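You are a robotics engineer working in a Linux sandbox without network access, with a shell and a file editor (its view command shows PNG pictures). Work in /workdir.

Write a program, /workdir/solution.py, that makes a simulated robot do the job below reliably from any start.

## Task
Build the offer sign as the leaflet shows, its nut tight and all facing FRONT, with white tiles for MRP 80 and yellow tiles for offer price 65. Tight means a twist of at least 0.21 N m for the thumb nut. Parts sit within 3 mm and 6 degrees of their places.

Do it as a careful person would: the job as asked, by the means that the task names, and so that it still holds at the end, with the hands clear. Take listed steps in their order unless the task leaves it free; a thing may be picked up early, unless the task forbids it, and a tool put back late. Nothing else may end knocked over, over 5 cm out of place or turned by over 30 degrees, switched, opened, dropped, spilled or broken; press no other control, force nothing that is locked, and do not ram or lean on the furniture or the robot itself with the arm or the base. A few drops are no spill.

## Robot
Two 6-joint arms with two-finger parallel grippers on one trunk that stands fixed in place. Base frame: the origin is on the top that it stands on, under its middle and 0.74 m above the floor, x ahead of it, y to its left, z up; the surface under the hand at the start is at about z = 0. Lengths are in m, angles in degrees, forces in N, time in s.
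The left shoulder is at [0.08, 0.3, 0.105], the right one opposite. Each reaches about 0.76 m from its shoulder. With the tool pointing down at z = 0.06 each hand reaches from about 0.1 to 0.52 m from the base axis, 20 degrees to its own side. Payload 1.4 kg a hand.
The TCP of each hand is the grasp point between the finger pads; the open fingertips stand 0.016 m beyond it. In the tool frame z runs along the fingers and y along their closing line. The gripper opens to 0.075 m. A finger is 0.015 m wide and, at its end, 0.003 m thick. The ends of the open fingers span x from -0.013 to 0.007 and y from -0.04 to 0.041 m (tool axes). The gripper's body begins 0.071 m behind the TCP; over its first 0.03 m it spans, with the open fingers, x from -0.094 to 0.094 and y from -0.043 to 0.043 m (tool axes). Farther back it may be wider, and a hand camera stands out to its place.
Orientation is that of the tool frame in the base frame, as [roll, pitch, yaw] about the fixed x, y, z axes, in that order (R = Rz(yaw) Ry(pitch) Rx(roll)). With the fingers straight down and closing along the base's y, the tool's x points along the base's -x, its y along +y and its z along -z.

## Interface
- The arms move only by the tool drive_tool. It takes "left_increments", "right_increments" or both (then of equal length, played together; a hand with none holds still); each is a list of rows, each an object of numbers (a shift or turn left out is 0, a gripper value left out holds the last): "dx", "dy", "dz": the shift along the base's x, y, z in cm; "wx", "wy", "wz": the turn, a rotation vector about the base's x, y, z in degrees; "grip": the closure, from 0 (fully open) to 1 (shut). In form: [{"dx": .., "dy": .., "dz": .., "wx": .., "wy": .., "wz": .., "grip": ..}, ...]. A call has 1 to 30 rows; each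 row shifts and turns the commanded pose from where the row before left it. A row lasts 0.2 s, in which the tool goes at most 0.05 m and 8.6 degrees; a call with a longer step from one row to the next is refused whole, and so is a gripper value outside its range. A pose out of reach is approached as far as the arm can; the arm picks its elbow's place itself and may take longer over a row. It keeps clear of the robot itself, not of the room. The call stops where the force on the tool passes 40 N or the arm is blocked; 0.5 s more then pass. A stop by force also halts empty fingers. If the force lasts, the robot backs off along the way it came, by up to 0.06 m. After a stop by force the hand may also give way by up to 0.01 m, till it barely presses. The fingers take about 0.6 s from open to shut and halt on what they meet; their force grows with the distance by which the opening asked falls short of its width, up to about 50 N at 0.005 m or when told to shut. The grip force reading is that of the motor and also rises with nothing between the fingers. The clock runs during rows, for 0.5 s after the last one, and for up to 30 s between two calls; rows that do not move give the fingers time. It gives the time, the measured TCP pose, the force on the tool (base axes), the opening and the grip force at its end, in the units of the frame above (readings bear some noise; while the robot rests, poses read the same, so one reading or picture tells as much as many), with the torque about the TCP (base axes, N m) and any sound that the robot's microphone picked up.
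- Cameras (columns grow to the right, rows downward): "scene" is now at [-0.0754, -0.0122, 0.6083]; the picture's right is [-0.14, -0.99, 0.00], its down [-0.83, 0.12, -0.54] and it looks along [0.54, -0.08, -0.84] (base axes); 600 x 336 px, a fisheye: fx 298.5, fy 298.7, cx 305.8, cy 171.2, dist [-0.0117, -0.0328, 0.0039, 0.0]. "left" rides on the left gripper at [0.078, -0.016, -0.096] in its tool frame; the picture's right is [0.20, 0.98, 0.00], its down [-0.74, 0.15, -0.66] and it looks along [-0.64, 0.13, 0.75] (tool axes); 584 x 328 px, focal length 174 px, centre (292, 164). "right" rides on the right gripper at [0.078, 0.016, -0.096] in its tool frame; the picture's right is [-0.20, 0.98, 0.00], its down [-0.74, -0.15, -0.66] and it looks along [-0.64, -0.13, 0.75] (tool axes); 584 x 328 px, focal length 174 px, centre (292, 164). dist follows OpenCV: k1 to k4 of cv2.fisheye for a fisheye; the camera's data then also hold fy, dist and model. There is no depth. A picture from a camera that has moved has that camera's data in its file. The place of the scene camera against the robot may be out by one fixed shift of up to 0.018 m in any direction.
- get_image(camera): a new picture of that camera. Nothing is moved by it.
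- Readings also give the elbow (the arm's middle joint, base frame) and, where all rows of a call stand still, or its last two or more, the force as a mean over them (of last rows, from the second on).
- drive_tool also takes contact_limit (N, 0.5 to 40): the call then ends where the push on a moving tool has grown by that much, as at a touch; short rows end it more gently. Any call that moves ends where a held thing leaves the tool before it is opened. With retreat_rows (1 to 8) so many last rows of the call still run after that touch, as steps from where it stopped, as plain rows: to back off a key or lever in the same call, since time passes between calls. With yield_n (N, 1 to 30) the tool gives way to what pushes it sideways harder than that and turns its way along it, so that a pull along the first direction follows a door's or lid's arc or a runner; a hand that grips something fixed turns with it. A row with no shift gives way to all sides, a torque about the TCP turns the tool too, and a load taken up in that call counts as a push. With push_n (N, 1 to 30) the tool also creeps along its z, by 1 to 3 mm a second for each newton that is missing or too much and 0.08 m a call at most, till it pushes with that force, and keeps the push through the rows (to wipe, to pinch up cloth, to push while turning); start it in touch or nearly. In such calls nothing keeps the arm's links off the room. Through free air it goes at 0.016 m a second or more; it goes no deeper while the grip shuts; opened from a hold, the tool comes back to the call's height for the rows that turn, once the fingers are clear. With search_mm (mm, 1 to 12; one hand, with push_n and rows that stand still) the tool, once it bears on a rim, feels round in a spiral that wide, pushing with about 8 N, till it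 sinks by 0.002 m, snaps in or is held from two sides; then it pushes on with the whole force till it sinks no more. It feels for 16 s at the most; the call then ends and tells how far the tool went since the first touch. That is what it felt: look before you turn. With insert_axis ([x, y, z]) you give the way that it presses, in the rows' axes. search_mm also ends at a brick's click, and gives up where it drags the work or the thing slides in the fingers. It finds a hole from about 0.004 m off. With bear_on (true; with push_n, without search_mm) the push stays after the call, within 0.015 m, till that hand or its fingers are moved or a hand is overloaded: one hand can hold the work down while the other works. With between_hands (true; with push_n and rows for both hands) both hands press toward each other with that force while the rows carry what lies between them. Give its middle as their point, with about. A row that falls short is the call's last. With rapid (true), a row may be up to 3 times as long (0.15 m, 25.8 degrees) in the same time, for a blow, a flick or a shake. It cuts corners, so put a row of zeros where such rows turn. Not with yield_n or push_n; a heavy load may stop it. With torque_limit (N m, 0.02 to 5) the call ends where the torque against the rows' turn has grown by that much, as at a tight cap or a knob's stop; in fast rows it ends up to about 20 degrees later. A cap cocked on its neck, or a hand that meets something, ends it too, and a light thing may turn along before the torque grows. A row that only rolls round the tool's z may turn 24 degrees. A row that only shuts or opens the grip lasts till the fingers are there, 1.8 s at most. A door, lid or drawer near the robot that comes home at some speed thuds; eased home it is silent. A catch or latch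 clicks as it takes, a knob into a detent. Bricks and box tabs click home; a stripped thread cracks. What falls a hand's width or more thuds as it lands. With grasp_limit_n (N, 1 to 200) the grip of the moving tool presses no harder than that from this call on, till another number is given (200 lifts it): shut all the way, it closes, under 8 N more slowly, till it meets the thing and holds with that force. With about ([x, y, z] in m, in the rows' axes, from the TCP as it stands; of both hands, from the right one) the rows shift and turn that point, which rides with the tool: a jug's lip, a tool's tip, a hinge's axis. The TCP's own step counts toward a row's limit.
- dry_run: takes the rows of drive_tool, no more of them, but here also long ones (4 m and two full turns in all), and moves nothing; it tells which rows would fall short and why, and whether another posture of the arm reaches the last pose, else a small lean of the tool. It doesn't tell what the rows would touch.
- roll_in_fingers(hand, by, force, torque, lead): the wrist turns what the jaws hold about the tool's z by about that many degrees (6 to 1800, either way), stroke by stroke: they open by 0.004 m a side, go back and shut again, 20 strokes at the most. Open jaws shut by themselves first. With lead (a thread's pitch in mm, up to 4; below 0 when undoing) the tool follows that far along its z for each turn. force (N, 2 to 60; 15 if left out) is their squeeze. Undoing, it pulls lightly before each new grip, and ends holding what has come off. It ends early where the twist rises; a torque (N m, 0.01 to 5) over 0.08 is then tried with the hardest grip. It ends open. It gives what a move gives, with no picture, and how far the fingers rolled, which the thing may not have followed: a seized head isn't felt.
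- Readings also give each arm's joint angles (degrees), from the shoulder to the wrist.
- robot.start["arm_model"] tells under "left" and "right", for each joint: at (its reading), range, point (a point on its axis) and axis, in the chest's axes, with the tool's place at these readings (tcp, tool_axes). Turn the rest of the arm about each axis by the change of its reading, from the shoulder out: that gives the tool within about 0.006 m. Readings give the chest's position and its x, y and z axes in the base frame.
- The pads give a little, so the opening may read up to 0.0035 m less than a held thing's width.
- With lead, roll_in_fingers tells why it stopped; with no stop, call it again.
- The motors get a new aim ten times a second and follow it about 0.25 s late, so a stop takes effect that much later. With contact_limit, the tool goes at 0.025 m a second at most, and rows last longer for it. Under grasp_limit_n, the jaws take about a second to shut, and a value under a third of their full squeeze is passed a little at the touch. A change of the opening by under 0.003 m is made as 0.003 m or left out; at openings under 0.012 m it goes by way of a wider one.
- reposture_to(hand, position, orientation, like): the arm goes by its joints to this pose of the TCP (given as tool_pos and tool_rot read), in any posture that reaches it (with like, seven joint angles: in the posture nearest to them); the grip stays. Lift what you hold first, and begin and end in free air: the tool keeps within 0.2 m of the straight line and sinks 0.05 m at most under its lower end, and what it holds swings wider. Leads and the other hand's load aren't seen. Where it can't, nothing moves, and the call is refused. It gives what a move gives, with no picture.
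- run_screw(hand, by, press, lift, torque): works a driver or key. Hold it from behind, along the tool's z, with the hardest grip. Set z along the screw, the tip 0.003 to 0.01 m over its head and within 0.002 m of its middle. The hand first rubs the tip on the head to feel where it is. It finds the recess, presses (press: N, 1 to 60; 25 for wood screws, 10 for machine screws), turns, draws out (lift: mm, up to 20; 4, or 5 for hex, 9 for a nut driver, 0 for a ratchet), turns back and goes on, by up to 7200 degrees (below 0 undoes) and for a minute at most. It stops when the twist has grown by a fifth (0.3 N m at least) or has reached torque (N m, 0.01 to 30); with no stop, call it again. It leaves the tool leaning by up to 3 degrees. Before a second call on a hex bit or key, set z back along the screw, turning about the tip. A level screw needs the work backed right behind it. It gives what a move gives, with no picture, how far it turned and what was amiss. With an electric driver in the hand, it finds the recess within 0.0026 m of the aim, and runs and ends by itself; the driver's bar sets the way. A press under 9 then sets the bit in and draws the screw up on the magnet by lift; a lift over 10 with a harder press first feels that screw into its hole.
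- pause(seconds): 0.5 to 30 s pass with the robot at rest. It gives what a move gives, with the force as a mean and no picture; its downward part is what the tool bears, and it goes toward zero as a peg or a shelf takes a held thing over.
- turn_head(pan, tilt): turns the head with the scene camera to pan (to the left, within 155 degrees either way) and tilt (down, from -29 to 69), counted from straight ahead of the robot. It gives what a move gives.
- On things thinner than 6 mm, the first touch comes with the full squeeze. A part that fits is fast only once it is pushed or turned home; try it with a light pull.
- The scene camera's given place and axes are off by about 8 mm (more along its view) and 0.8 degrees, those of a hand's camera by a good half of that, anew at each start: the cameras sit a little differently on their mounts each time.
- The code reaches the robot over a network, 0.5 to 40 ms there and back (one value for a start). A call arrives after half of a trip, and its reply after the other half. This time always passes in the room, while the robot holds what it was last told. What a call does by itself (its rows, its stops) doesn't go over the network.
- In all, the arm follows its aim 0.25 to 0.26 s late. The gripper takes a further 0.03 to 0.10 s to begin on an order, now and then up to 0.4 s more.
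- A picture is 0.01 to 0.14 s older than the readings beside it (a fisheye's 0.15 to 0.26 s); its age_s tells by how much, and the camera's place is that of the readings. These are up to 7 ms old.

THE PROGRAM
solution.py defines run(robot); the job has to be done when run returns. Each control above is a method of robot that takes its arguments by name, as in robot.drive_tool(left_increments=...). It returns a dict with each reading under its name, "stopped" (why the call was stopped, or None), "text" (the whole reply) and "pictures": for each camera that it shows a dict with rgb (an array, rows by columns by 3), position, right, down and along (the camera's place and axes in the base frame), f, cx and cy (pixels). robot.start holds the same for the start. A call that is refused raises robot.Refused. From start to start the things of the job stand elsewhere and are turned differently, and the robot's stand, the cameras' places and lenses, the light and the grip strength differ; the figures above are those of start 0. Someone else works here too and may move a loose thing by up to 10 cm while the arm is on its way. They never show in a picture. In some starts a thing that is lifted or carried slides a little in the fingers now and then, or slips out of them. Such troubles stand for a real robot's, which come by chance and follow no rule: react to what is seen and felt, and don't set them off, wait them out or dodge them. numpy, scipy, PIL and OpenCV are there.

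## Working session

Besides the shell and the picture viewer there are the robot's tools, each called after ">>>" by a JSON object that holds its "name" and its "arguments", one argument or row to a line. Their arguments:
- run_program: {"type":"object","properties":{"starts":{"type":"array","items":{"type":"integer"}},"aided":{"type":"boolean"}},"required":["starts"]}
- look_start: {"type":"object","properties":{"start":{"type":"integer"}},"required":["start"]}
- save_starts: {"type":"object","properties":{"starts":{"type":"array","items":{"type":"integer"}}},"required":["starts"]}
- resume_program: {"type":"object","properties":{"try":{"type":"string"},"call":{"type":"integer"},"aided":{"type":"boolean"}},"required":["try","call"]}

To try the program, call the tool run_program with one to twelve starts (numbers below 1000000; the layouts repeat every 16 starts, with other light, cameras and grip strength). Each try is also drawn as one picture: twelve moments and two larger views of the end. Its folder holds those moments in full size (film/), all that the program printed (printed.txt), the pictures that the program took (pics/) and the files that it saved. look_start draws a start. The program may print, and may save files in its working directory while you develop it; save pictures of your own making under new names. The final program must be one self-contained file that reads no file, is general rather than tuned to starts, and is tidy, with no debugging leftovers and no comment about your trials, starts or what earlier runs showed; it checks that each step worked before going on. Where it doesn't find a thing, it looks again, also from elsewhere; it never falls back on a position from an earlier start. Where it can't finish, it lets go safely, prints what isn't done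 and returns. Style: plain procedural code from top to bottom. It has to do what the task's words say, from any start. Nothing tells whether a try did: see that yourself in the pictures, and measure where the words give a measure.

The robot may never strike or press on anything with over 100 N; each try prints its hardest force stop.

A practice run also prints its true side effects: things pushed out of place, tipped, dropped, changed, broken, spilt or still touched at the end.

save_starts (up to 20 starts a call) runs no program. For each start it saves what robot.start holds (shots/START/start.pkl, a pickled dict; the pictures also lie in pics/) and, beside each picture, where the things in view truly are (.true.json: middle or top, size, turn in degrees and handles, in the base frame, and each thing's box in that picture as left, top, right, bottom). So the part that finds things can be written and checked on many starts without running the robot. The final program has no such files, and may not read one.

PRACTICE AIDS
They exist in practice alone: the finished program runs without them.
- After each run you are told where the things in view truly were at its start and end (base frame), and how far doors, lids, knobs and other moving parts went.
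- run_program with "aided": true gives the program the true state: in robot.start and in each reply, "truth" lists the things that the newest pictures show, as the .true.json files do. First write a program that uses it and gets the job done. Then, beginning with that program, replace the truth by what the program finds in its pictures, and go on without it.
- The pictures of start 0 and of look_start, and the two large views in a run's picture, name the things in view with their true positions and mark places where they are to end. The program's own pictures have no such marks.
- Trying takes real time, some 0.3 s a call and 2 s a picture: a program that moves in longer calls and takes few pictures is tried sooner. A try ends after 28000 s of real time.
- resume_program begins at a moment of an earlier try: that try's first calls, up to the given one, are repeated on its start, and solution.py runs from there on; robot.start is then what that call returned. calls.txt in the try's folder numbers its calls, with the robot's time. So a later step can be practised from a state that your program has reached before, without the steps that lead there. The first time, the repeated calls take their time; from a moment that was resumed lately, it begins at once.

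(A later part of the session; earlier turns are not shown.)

View /workdir/v/m0.png

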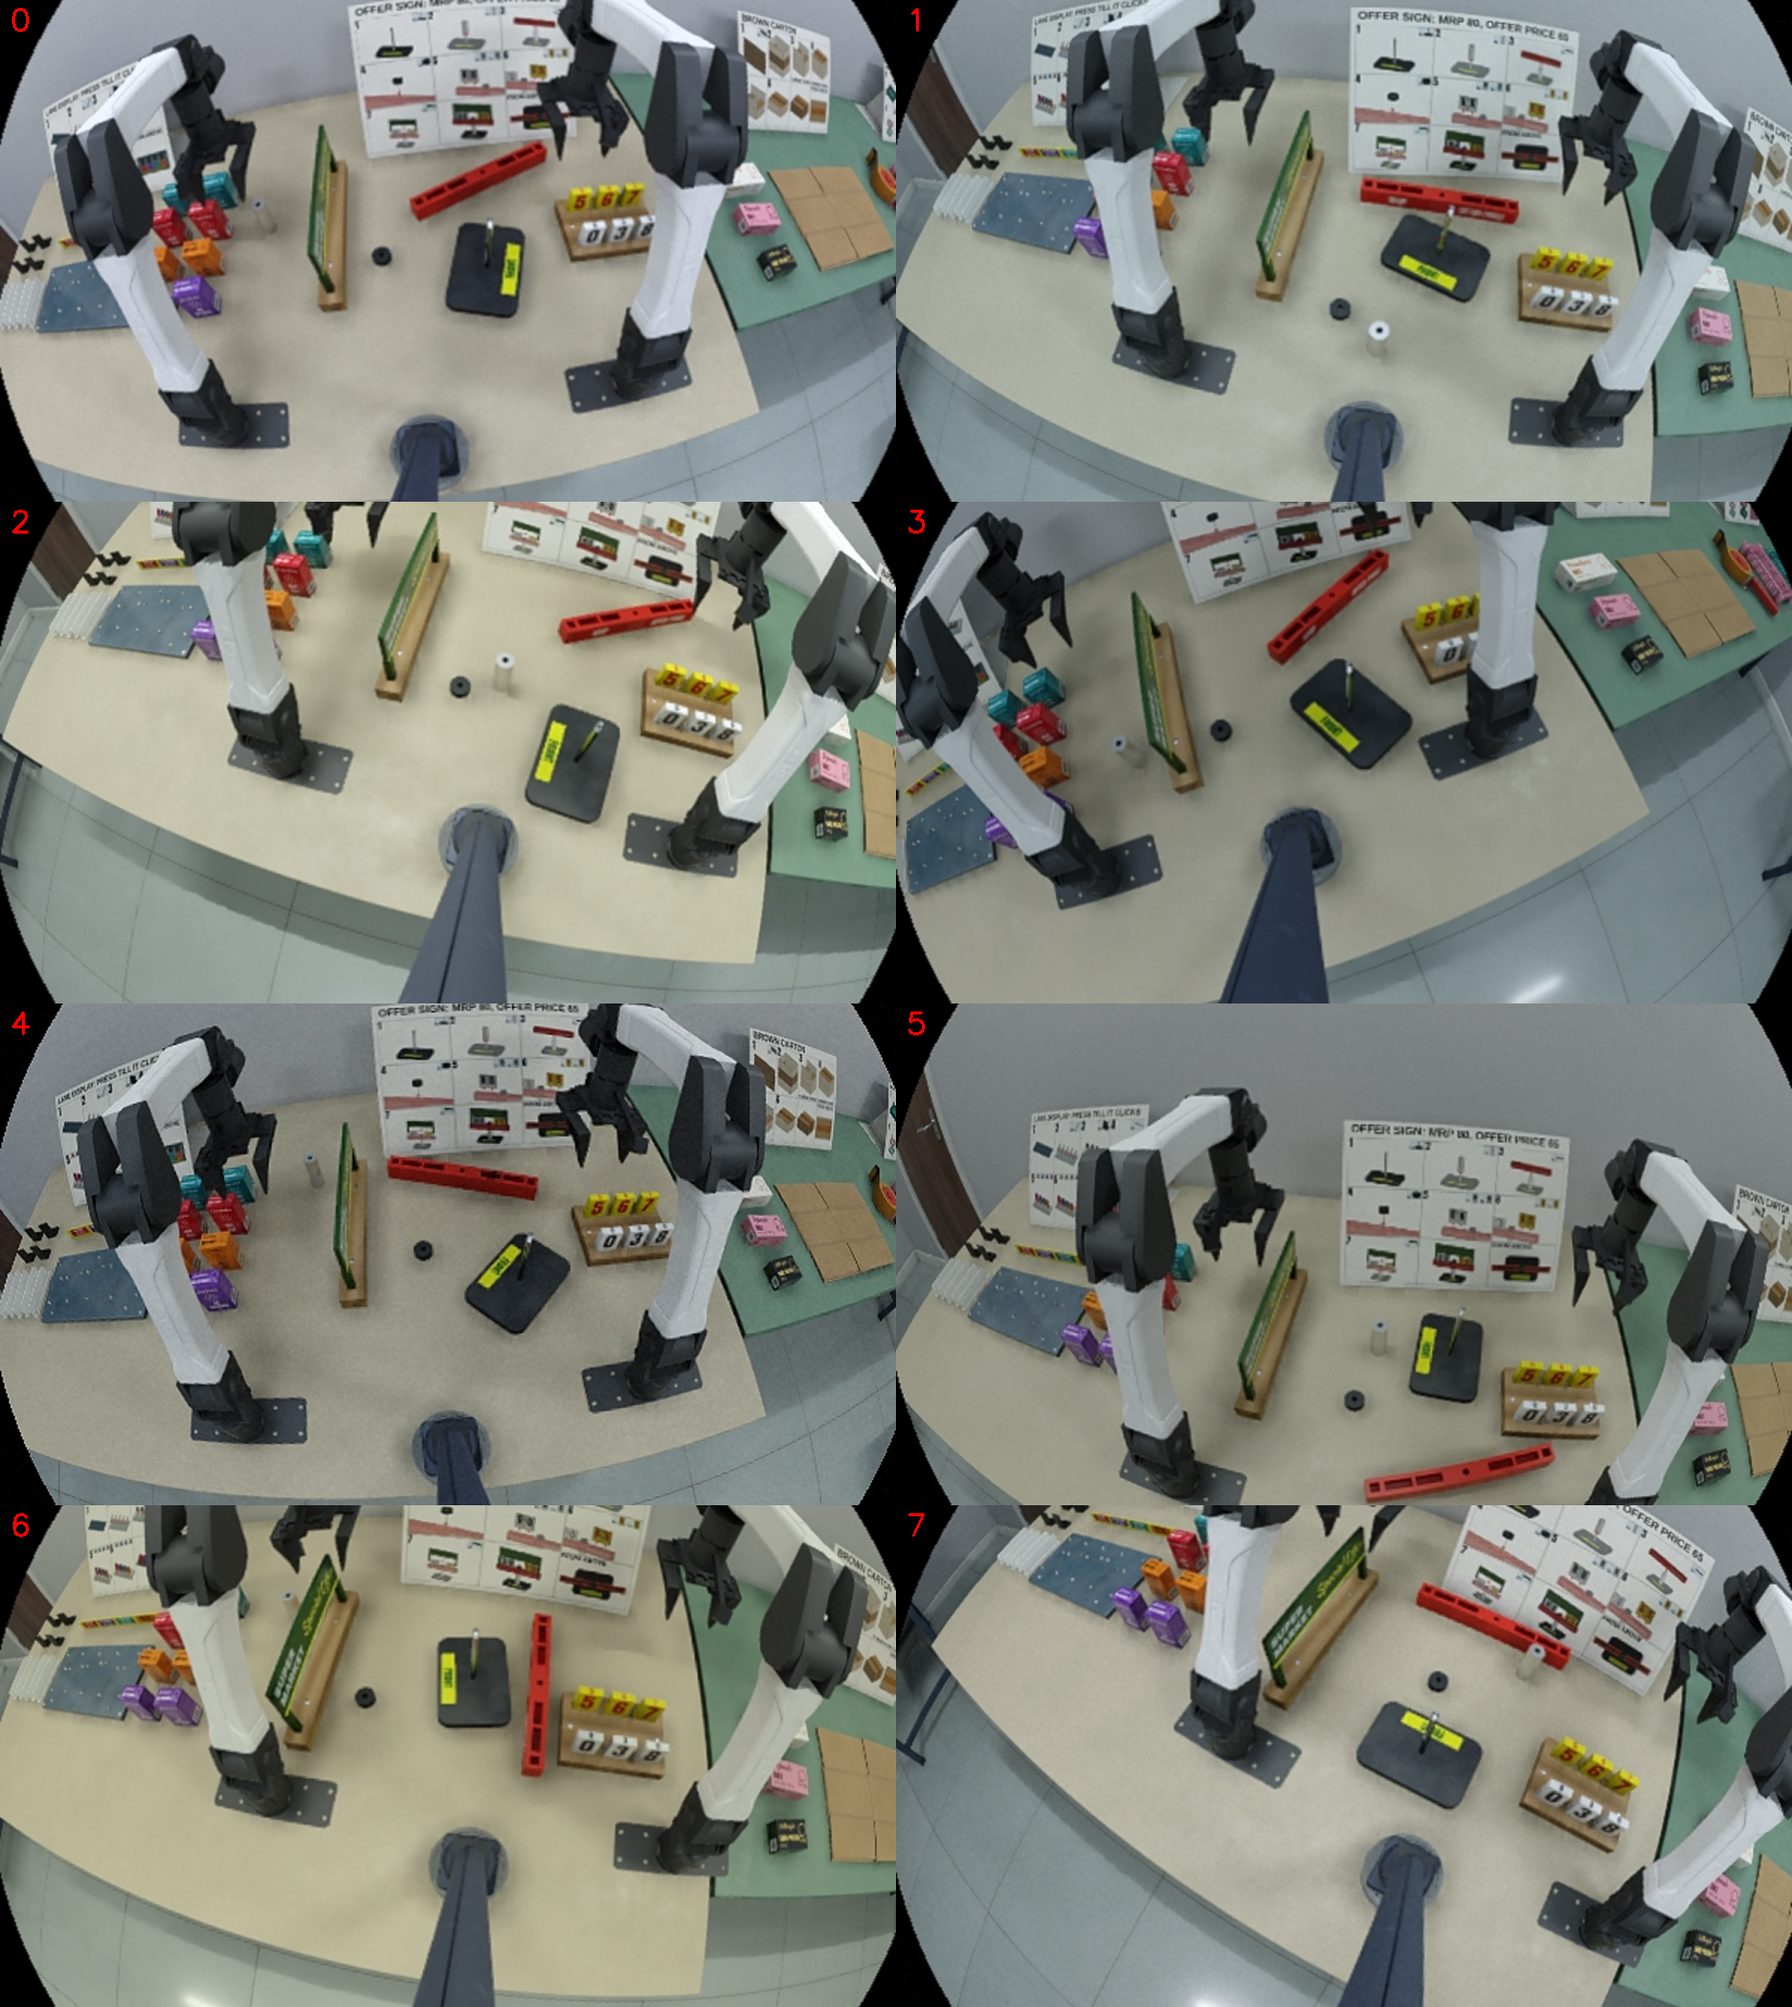

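View /workdir/v/m1.png

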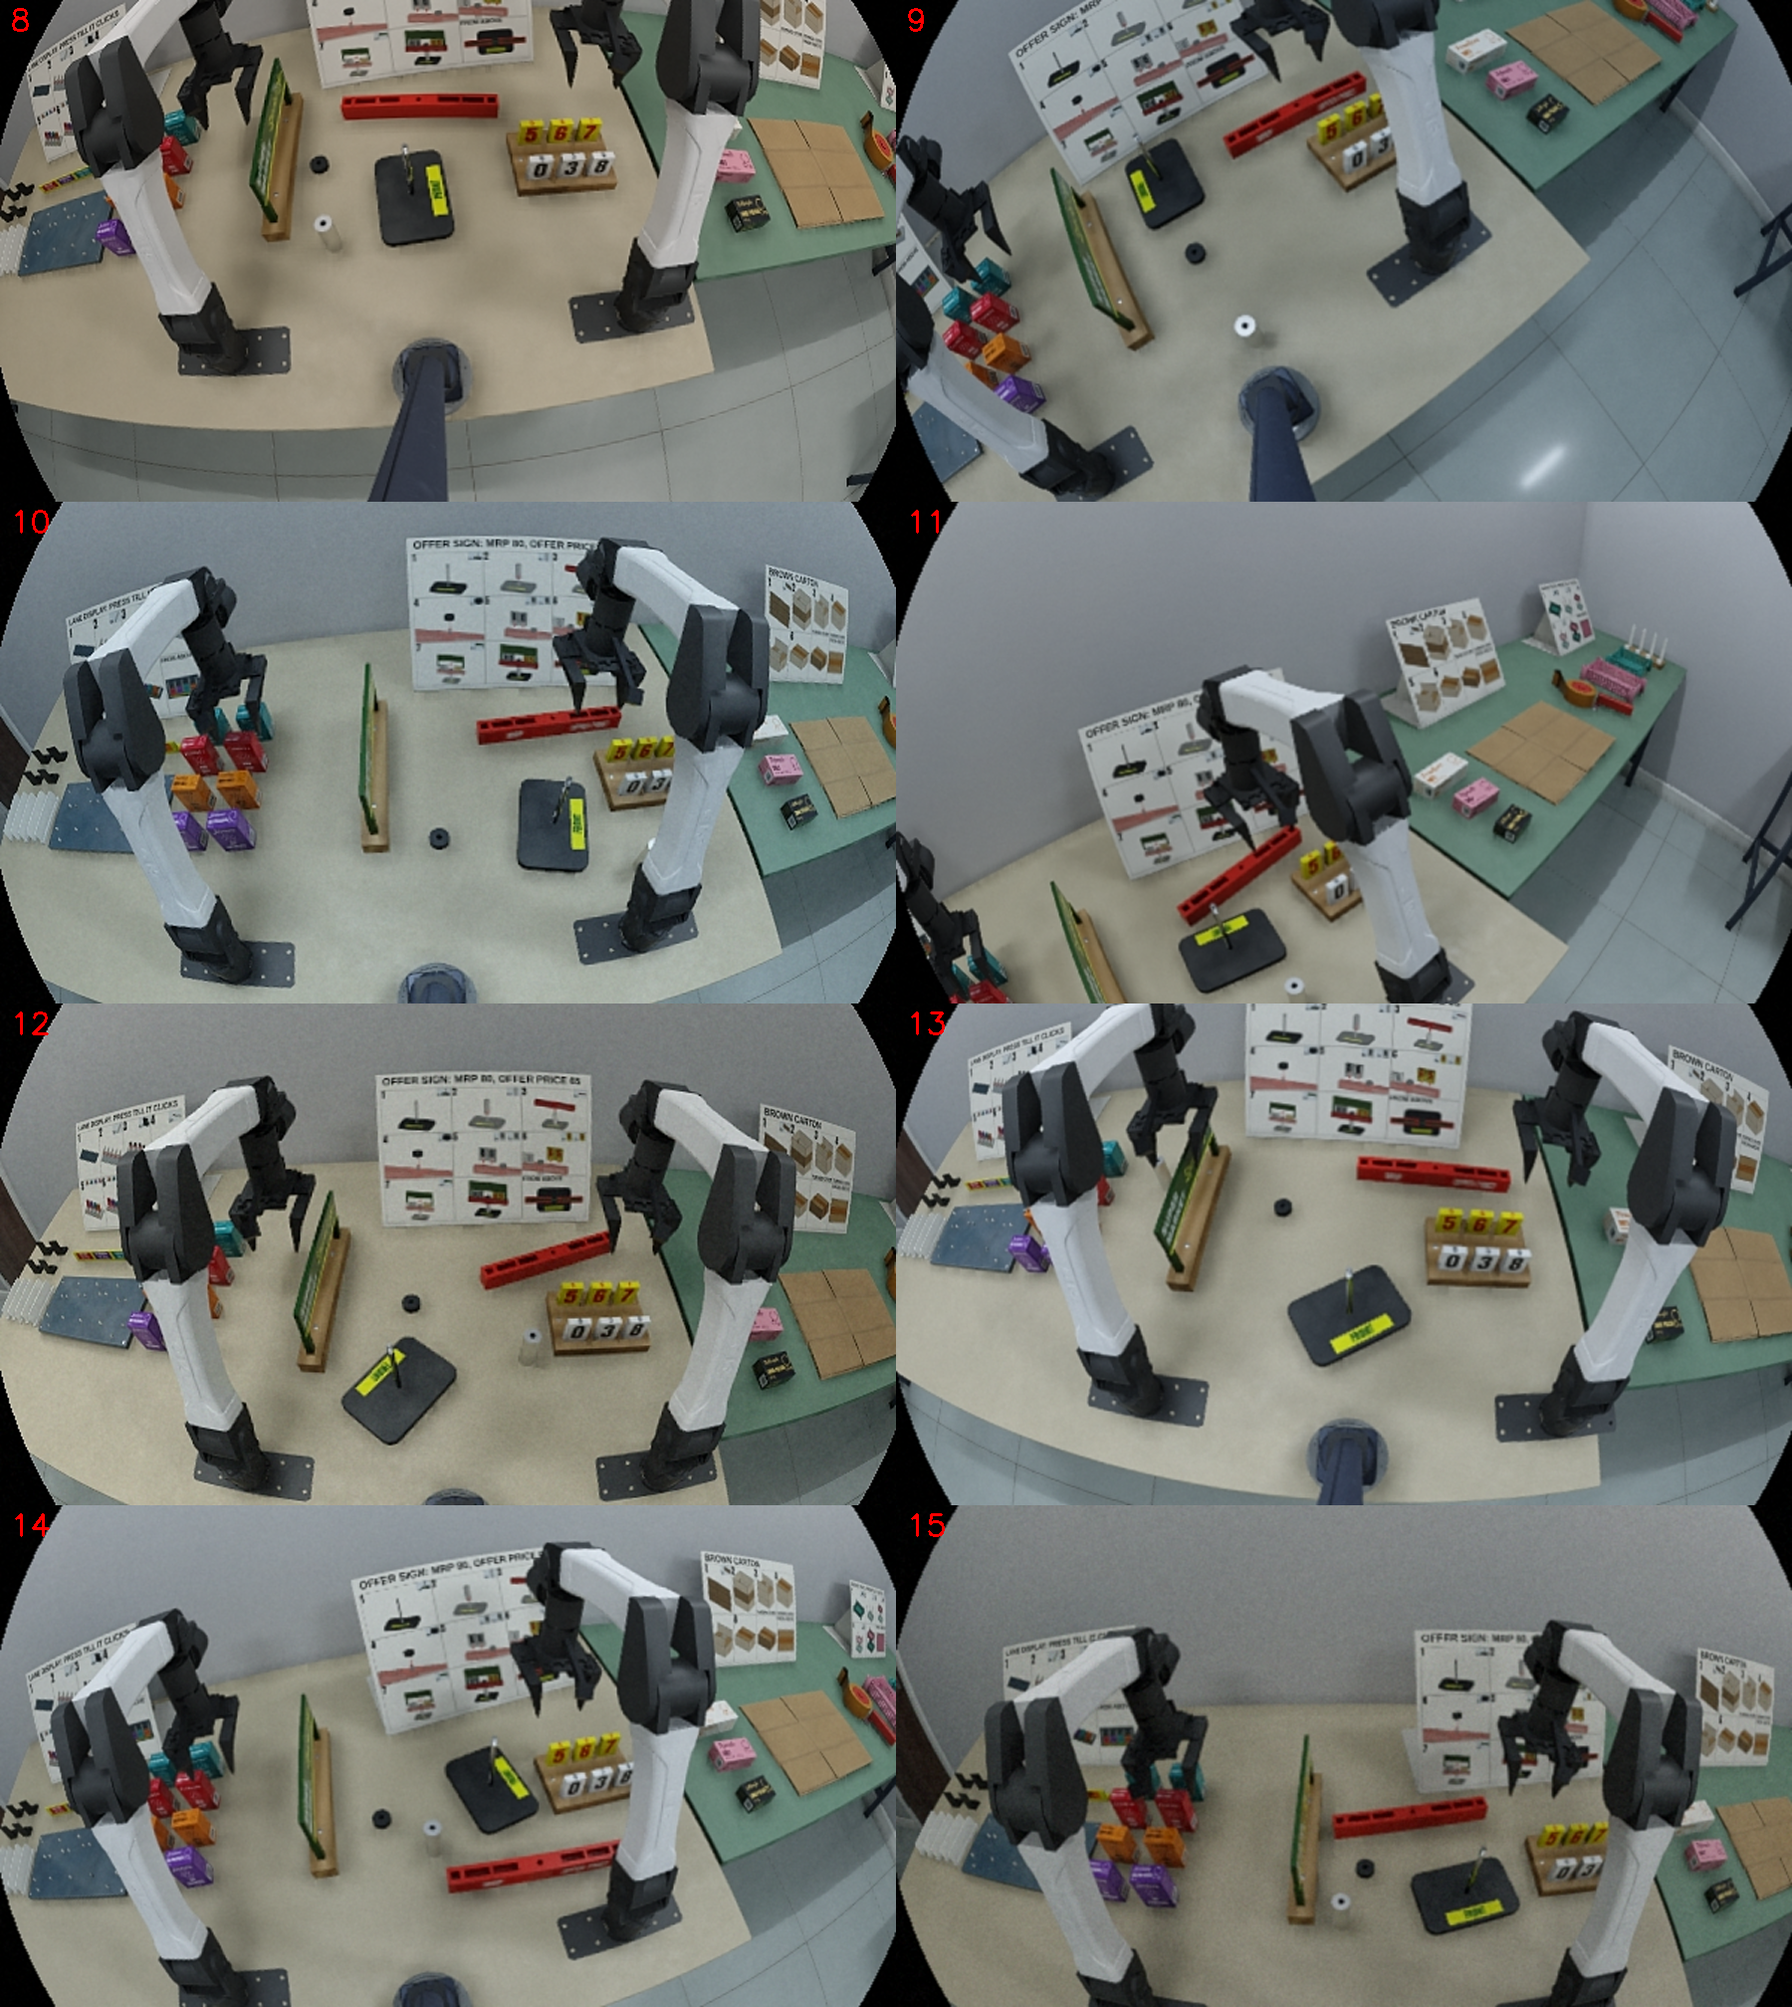

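```bash
cd /workdir; cat > solution.py <<'EOF'
import numpy as np, pickle
from scipy.spatial.transform import Rotation as Rot
def pose(r,h): return np.array(r[h+'_tool_pos']), Rot.from_euler('xyz',r[h+'_tool_rot'],degrees=True)
def go(robot,r,h,p,R,**k):
    p0,R0=pose(r,h)
    d=(np.array(p)-p0)*100; w=(R*R0.inv()).as_rotvec(degrees=True)
    n=int(max(np.linalg.norm(d)/3,np.linalg.norm(w)/7,1))+1
    rows=[dict(dx=d[0]/n,dy=d[1]/n,dz=d[2]/n,wx=w[0]/n,wy=w[1]/n,wz=w[2]/n) for i in range(n)]
    r=robot.drive_tool(**{h+'_increments':rows},**k)
    print('want',np.round(p,4),np.round(R.as_euler('xyz',degrees=True),1),'got',r[h+'_tool_pos'],r[h+'_tool_rot'],r[h+'_joint angles'],r['stopped'],list(r.get('pictures',{})))
    return r
def run(robot):
    print([m for m in dir(robot) if not m.startswith('_')])
    r=robot.start
    D=Rot.from_euler('xyz',[180,0,180],degrees=True)
    r=go(robot,r,'right',[0.38,-0.29,0.22],D)
    print(r['text']); print(r.keys())
    for i in range(3):
        r=robot.drive_tool(right_increments=[{}]); print(r['right_tool_pos'],r['right_tool_rot'],r['time_s'])
    P=Rot.from_euler('y',-50,degrees=True)*D
    r=go(robot,r,'right',[0.46,-0.156,0.28],P)
    g=robot.get_image(camera='right'); print(g.keys(), g['text'])
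    for y in (-0.05,-0.156,-0.26):
        for z,x in ((0.31,0.56),(0.22,0.52),(0.15,0.48)):
            r=go(robot,r,'right',[x,y,z],P)
            robot.get_image(camera='right')
    r=go(robot,r,'right',[0.38,-0.29,0.22],D)
    print(robot.dry_run(right_increments=[dict(dz=30),dict(wz=150)])['text'])
    print(robot.turn_head(pan=0,tilt=65)['text'])
EOF
```

```text
(no output)
```

>>> {"name": "run_program", "arguments": {
  "starts": [3],
  "aided": true
}}

```text
start 3: the program ran to its end; ended at 21 s after 27 calls; force stops 0; side effects: none; picture: runs/003_start3/film.png
truly, at the start (base frame, m): sign foot middle [0.165, -0.127, 0.068], turned -155.0 degrees; sign column middle [0.211, 0.199, 0.035], turned -171.0 degrees; price rail middle [0.363, -0.17, 0.017], turned -60.0 degrees; zero tile middle [0.19, -0.29, 0.037], turned -90.0 degrees; five tile middle [0.26, -0.29, 0.037], turned -90.0 degrees; six tile middle [0.26, -0.34, 0.037], turned -90.0 degrees; header board middle [0.285, 0.125, 0.071], turned 0.0 degrees; thumb nut middle [0.204, 0.059, 0.008], turned 94.0 degrees; flush block carton middle [0.399, 0.36, 0.035], turned -88.0 degrees; rose soap carton middle [0.321, 0.36, 0.043], turned -93.0 degrees; flush block carton middle [0.399, 0.455, 0.035], turned -92.0 degrees; moth ball carton middle [0.243, 0.36, 0.037], turned -89.0 degrees; seven tile middle [0.26, -0.39, 0.037], turned -90.0 degrees; rose soap carton middle [0.321, 0.455, 0.043], turned -88.0 degrees; leaflet middle [0.569, -0.156, 0.133], turned -89.0 degrees; three tile middle [0.19, -0.34, 0.037], turned -90.0 degrees
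truly, at the end (base frame, m): sign foot middle [0.165, -0.127, 0.068], turned -155.0 degrees; sign column middle [0.211, 0.199, 0.035], turned -171.0 degrees; price rail middle [0.363, -0.17, 0.017], turned -60.0 degrees; zero tile middle [0.19, -0.29, 0.037], turned -90.0 degrees; five tile middle [0.26, -0.29, 0.037], turned -90.0 degrees; six tile middle [0.26, -0.34, 0.037], turned -90.0 degrees; header board middle [0.285, 0.125, 0.071], turned 0.0 degrees; thumb nut middle [0.204, 0.059, 0.008], turned 94.0 degrees; flush block carton middle [0.399, 0.36, 0.035], turned -88.0 degrees; rose soap carton middle [0.321, 0.36, 0.043], turned -93.0 degrees; flush block carton middle [0.399, 0.455, 0.035], turned -92.0 degrees; moth ball carton middle [0.243, 0.36, 0.037], turned -89.0 degrees; rose soap carton middle [0.321, 0.455, 0.043], turned -88.0 degrees; leaflet middle [0.569, -0.156, 0.133], turned -89.0 degrees; seven tile middle [0.26, -0.39, 0.037], turned -90.0 degrees; air freshener carton middle [0.165, 0.36, 0.039], turned -86.0 degrees
0.1552, 0.2798] [-179.6, 48.1, -178.6] [25.3, 7.6, 0.0, 70.5, 56.4, 107.9, 16.5] None []
dict_keys(['stopped', 'text', 'taken', 'truth', 'pictures']) taken
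want [ 0.56 -0.05  0.31] [180.  50. 180.] got [0.5263, -0.09, 0.3207] [176.9, 54.8, 177.2] [30.1, 38.9, 0.0, 16.6, 73.4, 113.4, 20.0] None []
want [ 0.52 -0.05  0.22] [180.  50. 180.] got [0.5151, -0.0536, 0.1934] [-175.7, 44.7, -176.6] [34.5, 32.1, 0.0, 55.1, 54.4, 115.3, 24.0] None []
want [ 0.48 -0.05  0.15] [180.  50. 180.] got [0.4758, -0.0519, 0.1444] [-177.7, 48.1, -177.9] [38.0, 19.4, 0.0, 86.6, 33.1, 118.0, 26.4] None []
want [ 0.56  -0.156  0.31 ] [180.  50. 180.] got [0.5648, -0.1422, 0.3242] [173.1, 56.3, 172.8] [21.3, 39.8, 0.0, 16.1, 69.2, 106.8, 16.1] None []
want [ 0.52  -0.156  0.22 ] [180.  50. 180.] got [0.5142, -0.1605, 0.1941] [-177.1, 44.4, -178.0] [21.4, 17.3, 0.0, 77.0, 43.8, 106.3, 14.4] None []
want [ 0.48  -0.156  0.15 ] [180.  50. 180.] got [0.4759, -0.1574, 0.1532] [-178.9, 48.7, -177.7] [23.9, 5.4, 0.0, 103.1, 25.2, 107.2, 14.8] None []
want [ 0.56 -0.26  0.31] [180.  50. 180.] got [0.5668, -0.2559, 0.3345] [175.9, 56.9, 175.4] [6.1, 26.1, 0.0, 38.2, 58.7, 94.8, 5.8] None []
want [ 0.52 -0.26  0.22] [180.  50. 180.] got [0.5169, -0.2602, 0.1982] [-179.6, 44.7, -179.7] [6.2, 11.3, 0.0, 84.2, 39.9, 94.5, 4.2] None []
want [ 0.48 -0.26  0.15] [180.  50. 180.] got [0.48, -0.2623, 0.1527] [179.4, 50.5, 180.0] [6.5, -1.3, 0.0, 111.7, 19.2, 94.5, 4.2] None []
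want [ 0.38 -0.29  0.22] [180.   0. 180.] got [0.4048, -0.2818, 0.2152] [-179.5, 14.5, -179.8] [3.3, 16.9, 0.0, 63.1, 85.5, 91.2, 2.9] None []
right hand would fall short: row 1, 2 (row 1: joint 4 at its end (1 is at the shoulder); short by 0.3 m and 0.0 degrees; no clear posture reaches the last pose from here)
time_s: 21.3
left_tool_pos: [0.3972, 0.2942, 0.1175]
left_tool_rot: [-179.3, -0.3, -179.9]
left_wrist_force: [-0.4, 0.3, -0.4]
left_ft_torque: [-0.02, -0.02, 0.0]
left_width: 0.0749
left_gripper_force: 0.1
left_joint angles: [0.5, 24.7, 0.0, 76.2, 79.4, 89.3, 0.7]
left_elbow: [0.19, 0.299, 0.3449]
right_tool_pos: [0.3996, -0.2817, 0.2147]
right_tool_rot: [-179.5, 13.1, -179.7]
right_wrist_force: [-9.1, 1.4, -7.4]
right_ft_torque: [-0.04, -0.11, -0.03]
right_width: 0.0749
right_gripper_force: 0.1
right_joint angles: [3.3, 17.1, 0.0, 62.9, 86.9, 91.2, 2.8]
right_elbow: [0.1571, -0.2939, 0.3569]
chest position: [0.0, -0.0, 0.105]
chest axes: [[1.0, 0.0, 0.0], [0.0, 1.0, 0.0], [0.0, 0.0, 1.0]]
head pan, tilt: [0.0, 65.0]
```

```bash
cd /workdir; ls runs/003_start3 runs/003_start3/pics; head -c 3500 runs/003_start3/printed.txt; cat runs/003_start3/calls.txt | head -12; python3 -c "
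import cv2,glob,numpy as np
fs=sorted(glob.glob('runs/003_start3/pics/*right.png'))
print(fs)
ims=[cv2.imread(f)[::-1,::-1] for f in fs[-10:]]
cv2.imwrite('v/a.png',np.vstack([np.hstack(ims[i:i+3]) for i in (1,4,7)]))
"
```

```text
runs/003_start3:
calls.txt
film
film.png
pics
printed.txt
solution.py

runs/003_start3/pics:
000_left.json
000_left.png
000_right.json
000_right.png
000_scene.json
000_scene.png
007_right.json
007_right.png
009_right.json
009_right.png
011_right.json
011_right.png
013_right.json
013_right.png
016_right.json
016_right.png
018_right.json
018_right.png
020_right.json
020_right.png
022_right.json
022_right.png
025_right.json
025_right.png
027_right.json
027_right.png
['Refused', 'start']
want [ 0.38 -0.29  0.22] [180.   0. 180.] got [0.3933, -0.2937, 0.1457] [179.4, -1.0, -180.0] [0.7, 25.3, 0.0, 69.0, 86.7, 89.4, 0.7] None []
time_s: 0.9
left_tool_pos: [0.3972, 0.2941, 0.1175]
left_tool_rot: [-179.3, -0.3, -179.9]
left_wrist_force: [0.2, 0.3, 0.2]
left_ft_torque: [-0.01, -0.01, 0.01]
left_width: 0.0749
left_gripper_force: 0.1
left_joint angles: [0.6, 24.7, 0.0, 76.2, 79.4, 89.3, 0.7]
left_elbow: [0.19, 0.299, 0.3449]
right_tool_pos: [0.3933, -0.2937, 0.1457]
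right_tool_rot: [179.4, -1.0, -180.0]
right_wrist_force: [-2.3, -0.1, -4.1]
right_ft_torque: [0.02, -0.07, 0.04]
right_width: 0.0749
right_gripper_force: 0.0
right_joint angles: [0.7, 25.3, 0.0, 69.0, 86.7, 89.4, 0.7]
right_elbow: [0.1932, -0.2981, 0.3438]
right hand out of reach, approached as far as the arm can: row 2 (row 2: joint 4 at its end (1 is at the shoulder); short by 0.019 m and 0.0 degrees)
right joints allow a turn about the tool's z of: [120.0, -120.0]
chest position: [0.0, -0.0, 0.105]
chest axes: [[1.0, 0.0, 0.0], [0.0, 1.0, 0.0], [0.0, 0.0, 1.0]]
head pan, tilt: [-20.4, 68.8]
dict_keys(['stopped', 'text', 'time_s', 'left_tool_pos', 'left_tool_rot', 'left_wrist_force', 'left_ft_torque', 'left_width', 'left_gripper_force', 'left_joint angles', 'left_elbow', 'right_tool_pos', 'right_tool_rot', 'right_wrist_force', 'right_ft_torque', 'right_width', 'right_gripper_force', 'right_joint angles', 'right_elbow', 'right hand out of reach, approached as far as the arm can', "right joints allow a turn about the tool's z of", 'chest position', 'chest axes', 'head pan, tilt', 'truth', 'pictures'])
[0.3914, -0.2938, 0.1462] [179.5, -1.5, -180.0] 1.6
[0.3914, -0.2938, 0.1463] [179.5, -1.4, -180.0] 2.4
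[0.3915, -0.2938, 0.1464] [179.5, -1.4, -180.0] 3.1
want [ 0.46  -0.156  0.28 ] [180.  50. 180.] got [0.4577, -0.1552, 0.2798] [-179.6, 48.1, -178.6] [25.3, 7.6, 0.0, 70.5, 56.4, 107.9, 16.5] None []
dict_keys(['stopped', 'text', 'taken', 'truth', 'pictures']) taken
want [ 0.56 -0.05  0.31] [180.  50. 180.] got [0.5263, -0.09, 0.3207] [176.9, 54.8, 177.2] [30.1, 38.9, 0.0, 16.6, 73.4, 113.4, 20.0] None []
want [ 0.52 -0.05  0.22] [180.  50. 180.] got [0.5151, -0.0536, 0.1934] [-175.7, 44.7, -176.6] [34.5, 32.1, 0.0, 55.1, 54.4, 115.3, 24.0] None []
want [ 0.48 -0.05  0.15] [180.  50. 180.] got [0.4758, -0.0519, 0.1444] [-177.7, 48.1, -177.9] [38.0, 19.4, 0.0, 86.6, 33.1, 118.0, 26.4] None []
want [ 0.56  -0.156  0.31 ] [180.  50. 180.] got [0.5648, -0.1422, 0.3242] [173.1, 56.3, 172.8] [21.3, 39.8, 0.0, 16.1, 69.2, 106.8, 16.1] None []
want [ 0.52  -0.156  0.22 ] [180.  50. 180.] got [0.5142, -0.1605, 0.1941] [-177.1, 44.4, -178.0] [21.4, 17.3, 0.0, 77.0, 43.8, 106.3, 14.4] None []
want [ 0.48  -0.156  0.15 ] [180.  50. 180.] got [0.4759, -0.1574, 0.1532] [-178.9, 48.7, -177.7] [23.9, 5.4, 0.0, 103.1, 25.2, 107.2, 14.8] None []
want [ 0.56 -0.26  0.31] [180.  50. 180.] got [0.5668, -0.2559, 0.3345] [175.9, 56.9, 175.4] [6.1, 26.1, 0.0, 38.2, 58.7, 94.8, 5.8] None []
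want [ 0.52 -0.26  0.22] [180.  50. 180.] got [0.5169, -0.2602, 0.1982] [-179.6, 44.7, -179.7] [6.2, 11.3, 0.0, 84.2, 39.9, 94.5, 4.2] None []
want [ 0.48 -0.26  0.15] [180.  50. 180.] got [0.48, -0.2623, 0.1527] [179.4, 50.5, 180.0] [6.5, -1.3, 0.0, 111.7, 19.2, 94.5, 4.2] None []
want [ 0.38 -0.29  0.22] [180.   0. 180.] got [0.4048, -0.2818, 0.2152] [-179.5, 14.5, -179.8] [3.3, 16.9, 0.0, 63.1, 85.5, 91.2, 2.9] None []
right hand would fall short: row 1, 2 (row 1: joint 4 at its e1 0.9 s drive_tool
2 1.6 s drive_tool
3 2.4 s drive_tool
4 3.1 s drive_tool
5 5.2 s drive_tool
6 5.2 s get_image
7 6.5 s drive_tool
8 6.5 s get_image
9 7.8 s drive_tool
10 7.8 s get_image
11 8.8 s drive_tool
12 8.8 s get_image
['runs/003_start3/pics/000_right.png', 'runs/003_start3/pics/007_right.png', 'runs/003_start3/pics/009_right.png', 'runs/003_start3/pics/011_right.png', 'runs/003_start3/pics/013_right.png', 'runs/003_start3/pics/016_right.png', 'runs/003_start3/pics/018_right.png', 'runs/003_start3/pics/020_right.png', 'runs/003_start3/pics/022_right.png', 'runs/003_start3/pics/025_right.png', 'runs/003_start3/pics/027_right.png']
```

View /workdir/v/a.png

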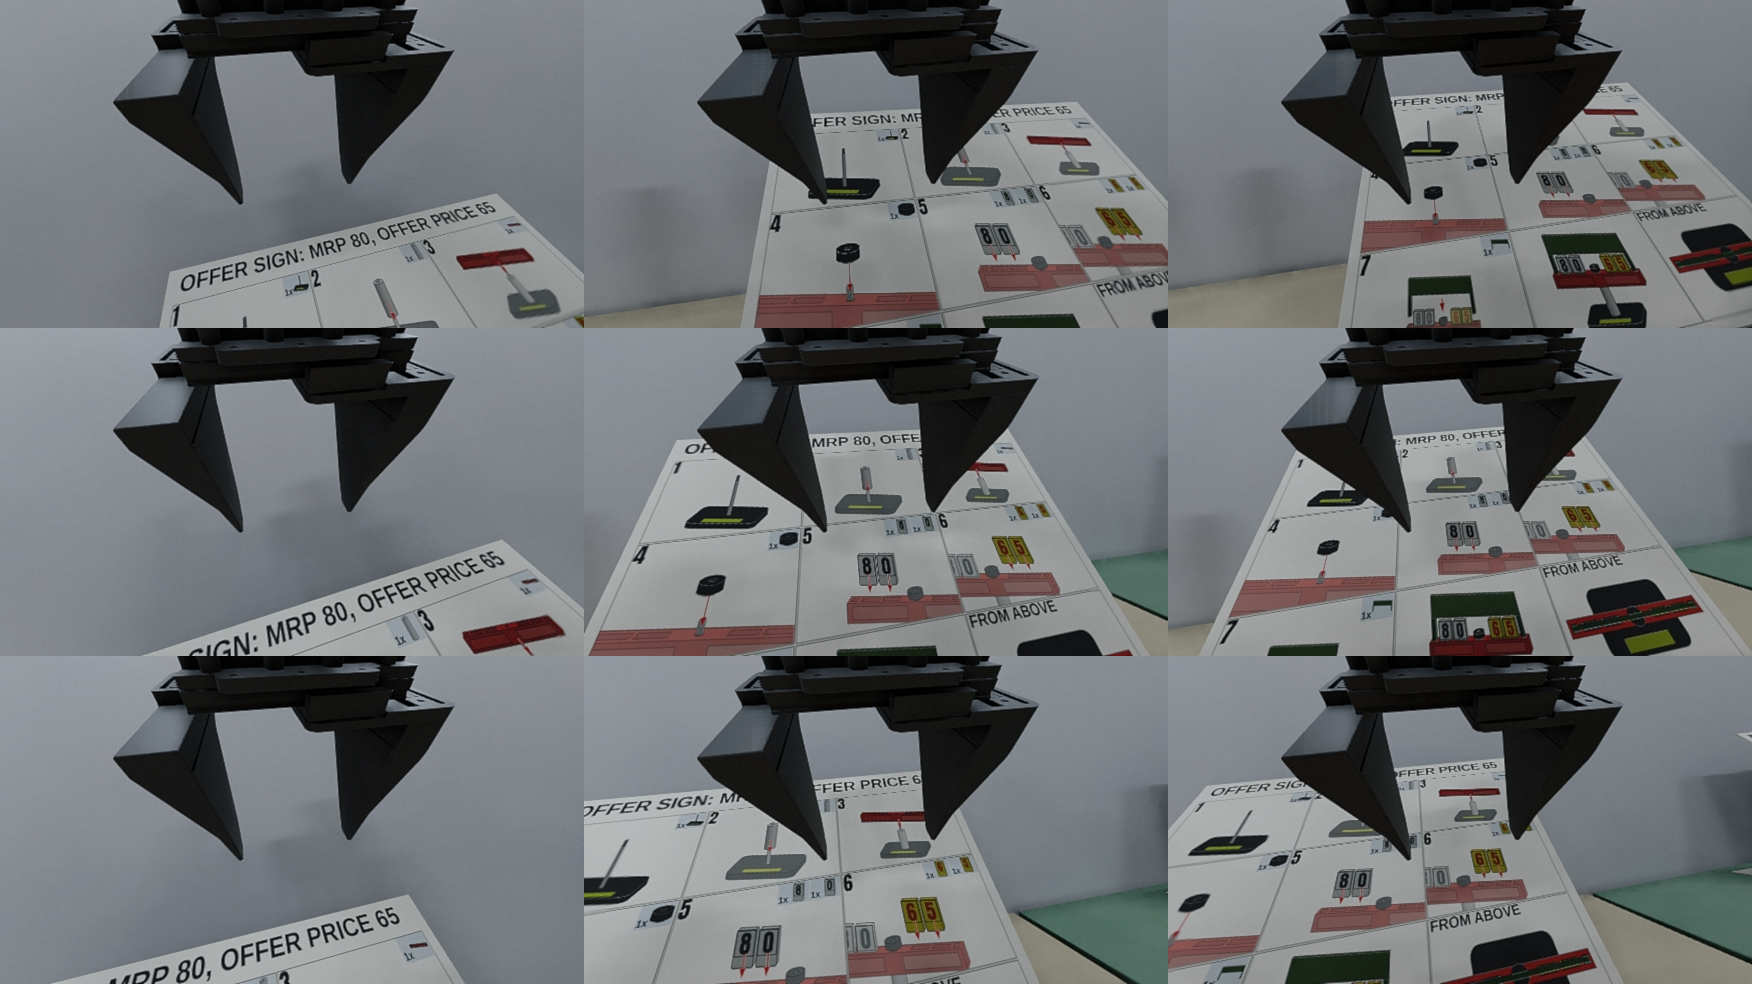

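```bash
cd /workdir; mkdir -p dev; python3 -c "
import pickle,numpy as np
for s in (0,3,9):
    d=pickle.load(open(f'shots/{s}/start.pkl','rb'))
    print(d['arm_model']['right']['at'],d['arm_model']['right']['point'],d['arm_model']['right']['tcp'],d['arm_model']['right']['range'])
for s in range(16):
    d=pickle.load(open(f'shots/{s}/start.pkl','rb'))
    from scipy.spatial.transform import Rotation as Rot
    out=[]
    for h in ('left','right'):
        p=d['pictures'][h]; R=Rot.from_euler('xyz',d[h+'_tool_rot'],degrees=True).as_matrix()
        out+= [np.round(R.T@(p['position']-d[h+'_tool_pos']),4), np.round(R.T@p['along'],3), p['f']]
    p=d['pictures']['scene']
    print(s,*out,p['position'],p['f'],p['cx'],p['cy'],p['dist'],d['head pan, tilt'],d['left_tool_pos'],d['right_tool_pos'])
"
cat > dev/kin0.py <<'EOF'
import numpy as np, pickle
from scipy.spatial.transform import Rotation as Rot
from scipy.optimize import least_squares
d=pickle.load(open('/workdir/shots/0/start.pkl','rb'))
J=[0,1,3,4,5,6]
def fk(h,q):
    m=d['arm_model'][h]
    p=np.array(m['tcp']); R=np.array(m['tool_axes']).T
    for k in range(5,-1,-1):
        j=J[k]; a=np.array(m['axis'][j]); a/=np.linalg.norm(a); c=np.array(m['point'][j])
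        Q=Rot.from_rotvec(a*np.radians(q[k]-m['at'][j])).as_matrix()
        p=c+Q@(p-c); R=Q@R
    return p+[0,0,0.105],R
if __name__=='__main__':
    for q in ([25.3, 7.6, 70.5, 56.4, 107.9, 16.5],[38.0, 19.4, 86.6, 33.1, 118.0, 26.4],[6.5, -1.3,  111.7, 19.2, 94.5, 4.2]):
        p,R=fk('right',q); print(p.round(4),Rot.from_matrix(R).as_euler('xyz',degrees=True).round(1))
    m=d['arm_model']
    for h in m:
        # zero configuration
        q=[0,0,90,90,90,0]; print(h,fk(h,q))
    for s in range(-40,70,10):
        # tool straight down, j4 = 86
        e=None
        q=[0,s,180-86-s,86,90,0]
        p,R=fk('right',q); print(s,p.round(3),R[:,2].round(2))
EOF
python3 dev/kin0.py
```

```text
[0.52, 25.32, 0.0, 73.71, 81.66, 89.43, 0.84] [[0.06, -0.3, -0.0409], [0.08, -0.2998, 0.0], [0.08, -0.2998, 0.0], [0.1929, -0.2988, 0.2387], [0.4443, -0.2965, 0.2595], [0.4829, -0.2962, 0.185], [0.4429, -0.2962, 0.1502]] [0.3974, -0.2946, 0.0197] [[-148.0, 173.0], [-88.0, 118.0], [0.0, 0.0], [2.0, 175.0], [-88.0, 88.0], [2.0, 178.0], [-118.0, 118.0]]
[0.52, 25.2, 0.0, 73.74, 81.6, 89.43, 0.73] [[0.06, -0.3, -0.0409], [0.08, -0.2998, 0.0], [0.08, -0.2998, 0.0], [0.1924, -0.2988, 0.2389], [0.4438, -0.2965, 0.2601], [0.4826, -0.2962, 0.1857], [0.4427, -0.2962, 0.1508]] [0.3975, -0.2947, 0.0202] [[-148.0, 173.0], [-88.0, 118.0], [0.0, 0.0], [2.0, 175.0], [-88.0, 88.0], [2.0, 178.0], [-118.0, 118.0]]
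[0.53, 25.33, 0.0, 73.71, 81.41, 89.41, 0.85] [[0.06, -0.3, -0.0409], [0.08, -0.2998, 0.0], [0.08, -0.2998, 0.0], [0.1929, -0.2987, 0.2387], [0.4443, -0.2964, 0.2594], [0.4832, -0.2961, 0.1851], [0.4435, -0.2961, 0.1501]] [0.3984, -0.2945, 0.0195] [[-148.0, 173.0], [-88.0, 118.0], [0.0, 0.0], [2.0, 175.0], [-88.0, 88.0], [2.0, 178.0], [-118.0, 118.0]]
0 [ 0.0774 -0.0142 -0.0974] [-0.643  0.133  0.754] 173.6 [ 0.0785  0.0168 -0.0961] [-0.643 -0.134  0.754] 173.6 [-0.0754 -0.0122  0.6083] 298.5 305.8 171.2 [-0.0117 -0.0328  0.0039  0.    ] [-8.3, 57.0] [0.3974, 0.2941, 0.1265] [0.3974, -0.2946, 0.1246]
1 [ 0.0764 -0.0172 -0.0968] [-0.643  0.134  0.755] 173.6 [ 0.078   0.0165 -0.0962] [-0.642 -0.134  0.755] 173.6 [-0.0765  0.0156  0.6077] 298.5 305.8 171.2 [-0.0117 -0.0328  0.0039  0.    ] [10.6, 57.4] [0.3979, 0.2937, 0.1271] [0.3971, -0.2944, 0.1249]
2 [ 0.076  -0.0162 -0.0967] [-0.643  0.132  0.755] 173.6 [ 0.0779  0.0166 -0.096 ] [-0.642 -0.134  0.755] 173.6 [-0.0955  0.0148  0.5927] 298.5 305.8 171.2 [-0.0117 -0.0328  0.0039  0.    ] [13.0, 68.8] [0.395, 0.2938, 0.1246] [0.3956, -0.2952, 0.1287]
3 [ 0.0766 -0.0159 -0.0969] [-0.643  0.132  0.754] 173.6 [ 0.0782  0.0164 -0.0961] [-0.643 -0.135  0.754] 173.6 [-0.098  -0.0231  0.5926] 298.5 305.8 171.2 [-0.0117 -0.0328  0.0039  0.    ] [-20.4, 68.8] [0.3972, 0.2944, 0.1175] [0.3974, -0.2947, 0.125]
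4 [ 0.0788 -0.0177 -0.0968] [-0.644  0.133  0.753] 173.6 [ 0.078   0.0162 -0.0962] [-0.643 -0.135  0.754] 173.6 [-0.0747 -0.0095  0.6086] 298.5 305.8 171.2 [-0.0117 -0.0328  0.0039  0.    ] [-6.4, 56.7] [0.3974, 0.2939, 0.1263] [0.398, -0.2947, 0.125]
5 [ 0.0776 -0.0179 -0.0968] [-0.643  0.133  0.755] 173.6 [ 0.078   0.0161 -0.096 ] [-0.642 -0.134  0.755] 173.6 [-0.0597  0.0187  0.6288] 298.5 305.8 171.2 [-0.0117 -0.0328  0.0039  0.    ] [10.6, 44.5] [0.3978, 0.294, 0.1305] [0.3975, -0.2949, 0.1285]
6 [ 0.0794 -0.0154 -0.0968] [-0.643  0.134  0.754] 173.6 [ 0.0786  0.016  -0.0961] [-0.643 -0.133  0.754] 173.6 [-0.0945  0.0103  0.5927] 298.5 305.8 171.2 [-0.0117 -0.0328  0.0039  0.    ] [8.9, 68.8] [0.3975, 0.2938, 0.1308] [0.3975, -0.2942, 0.125]
7 [ 0.0782 -0.0144 -0.0966] [-0.644  0.134  0.753] 173.6 [ 0.0788  0.0162 -0.0961] [-0.644 -0.133  0.753] 173.6 [-0.1019  0.0318  0.5926] 298.5 305.8 171.2 [-0.0117 -0.0328  0.0039  0.    ] [28.7, 68.8] [0.3979, 0.2945, 0.124] [0.3979, -0.2933, 0.1222]
8 [ 0.0795 -0.0147 -0.097 ] [-0.642  0.134  0.755] 173.6 [ 0.0785  0.0158 -0.0961] [-0.642 -0.132  0.755] 173.6 [-0.0869 -0.008   0.5978] 298.5 305.8 171.2 [-0.0117 -0.0328  0.0039  0.    ] [-6.3, 64.5] [0.3984, 0.2939, 0.1268] [0.398, -0.294, 0.1269]
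9 [ 0.0785 -0.0142 -0.0964] [-0.642  0.133  0.755] 173.6 [ 0.0787  0.0161 -0.0958] [-0.643 -0.134  0.754] 173.6 [-0.1012 -0.0419  0.5967] 298.5 305.8 171.2 [-0.0117 -0.0328  0.0039  0.    ] [-35.5, 65.3] [0.3972, 0.2941, 0.1172] [0.3984, -0.2944, 0.1246]
10 [ 0.0781 -0.0144 -0.097 ] [-0.642  0.133  0.755] 173.6 [ 0.0786  0.0165 -0.0963] [-0.642 -0.133  0.755] 173.6 [-0.0682 -0.0088  0.6155] 298.5 305.8 171.2 [-0.0117 -0.0328  0.0039  0.    ] [-5.5, 52.3] [0.3977, 0.294, 0.127] [0.3972, -0.2951, 0.1249]
11 [ 0.0795 -0.0141 -0.0968] [-0.643  0.131  0.754] 173.6 [ 0.0832  0.017  -0.0922] [-0.642 -0.136  0.754] 173.6 [-0.0741 -0.0707  0.646 ] 298.5 305.8 171.2 [-0.0117 -0.0328  0.0039  0.    ] [-39.5, 35.2] [0.3982, 0.2937, 0.1164] [0.3981, -0.2945, 0.1247]
12 [ 0.077  -0.0177 -0.0968] [-0.643  0.133  0.754] 173.6 [ 0.078   0.0165 -0.0959] [-0.644 -0.134  0.754] 173.6 [-0.0629 -0.0011  0.6217] 298.5 305.8 171.2 [-0.0117 -0.0328  0.0039  0.    ] [-0.7, 48.6] [0.3976, 0.294, 0.1255] [0.3973, -0.2949, 0.1204]
13 [ 0.0786 -0.0144 -0.0969] [-0.643  0.132  0.755] 173.6 [ 0.0786  0.0161 -0.0961] [-0.643 -0.135  0.754] 173.6 [-0.0759  0.0035  0.6069] 298.5 305.8 171.2 [-0.0117 -0.0328  0.0039  0.    ] [2.4, 57.9] [0.3981, 0.2941, 0.1304] [0.397, -0.2943, 0.1251]
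14 [ 0.0761 -0.0157 -0.0969] [-0.643  0.136  0.754] 173.6 [ 0.0786  0.0167 -0.0958] [-0.644 -0.132  0.754] 173.6 [-0.0681 -0.0194  0.6176] 298.5 305.8 171.2 [-0.0117 -0.0328  0.0039  0.    ] [-11.9, 51.0] [0.3976, 0.2945, 0.1178] [0.3971, -0.2948, 0.1247]
15 [ 0.0774 -0.0185 -0.0969] [-0.643  0.132  0.754] 173.6 [ 0.0778  0.0159 -0.0961] [-0.643 -0.133  0.754] 173.6 [-0.0577  0.      0.6291] 298.5 305.8 171.2 [-0.0117 -0.0328  0.0039  0.    ] [0.0, 44.3] [0.3985, 0.294, 0.1249] [0.3971, -0.2949, 0.1249]
[ 0.4575 -0.1555  0.2804] [-179.7   48.2 -178.6]
[ 0.4762 -0.052   0.1445] [-177.7   48.1 -178. ]
[ 0.48  -0.262  0.153] [179.4  50.5 179.9]
left (array([0.28091576, 0.30003694, 0.1887531 ]), array([[-1.00002580e+00, -6.45553320e-06,  2.15993523e-05],
       [ 3.68752755e-05,  9.99962604e-01, -6.18716859e-05],
       [ 3.14888111e-05,  1.28208965e-05, -9.99968172e-01]]))
right (array([ 0.28100828, -0.29996351,  0.18869396]), array([[-9.99991324e-01,  9.38391526e-05, -6.72493398e-05],
       [ 1.56140132e-05,  9.99965816e-01,  6.21612766e-05],
       [ 1.11797108e-04,  1.32909728e-04, -1.00002343e+00]]))
-40 [ 0.115 -0.3    0.11 ] [-0.  0. -1.]
-30 [ 0.153 -0.3    0.136] [-0.  0. -1.]
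-20 [ 0.194 -0.3    0.156] [-0.  0. -1.]
-10 [ 0.239 -0.3    0.167] [-0.  0. -1.]
0 [ 0.285 -0.3    0.171] [-0.  0. -1.]
10 [ 0.33  -0.3    0.167] [-0.  0. -1.]
20 [ 0.375 -0.3    0.156] [-0.  0. -1.]
30 [ 0.417 -0.3    0.136] [-0.  0. -1.]
40 [ 0.454 -0.3    0.11 ] [-0.  0. -1.]
50 [ 0.487 -0.3    0.077] [-0.  0. -1.]
60 [ 0.513 -0.3    0.039] [-0.  0. -1.]
```

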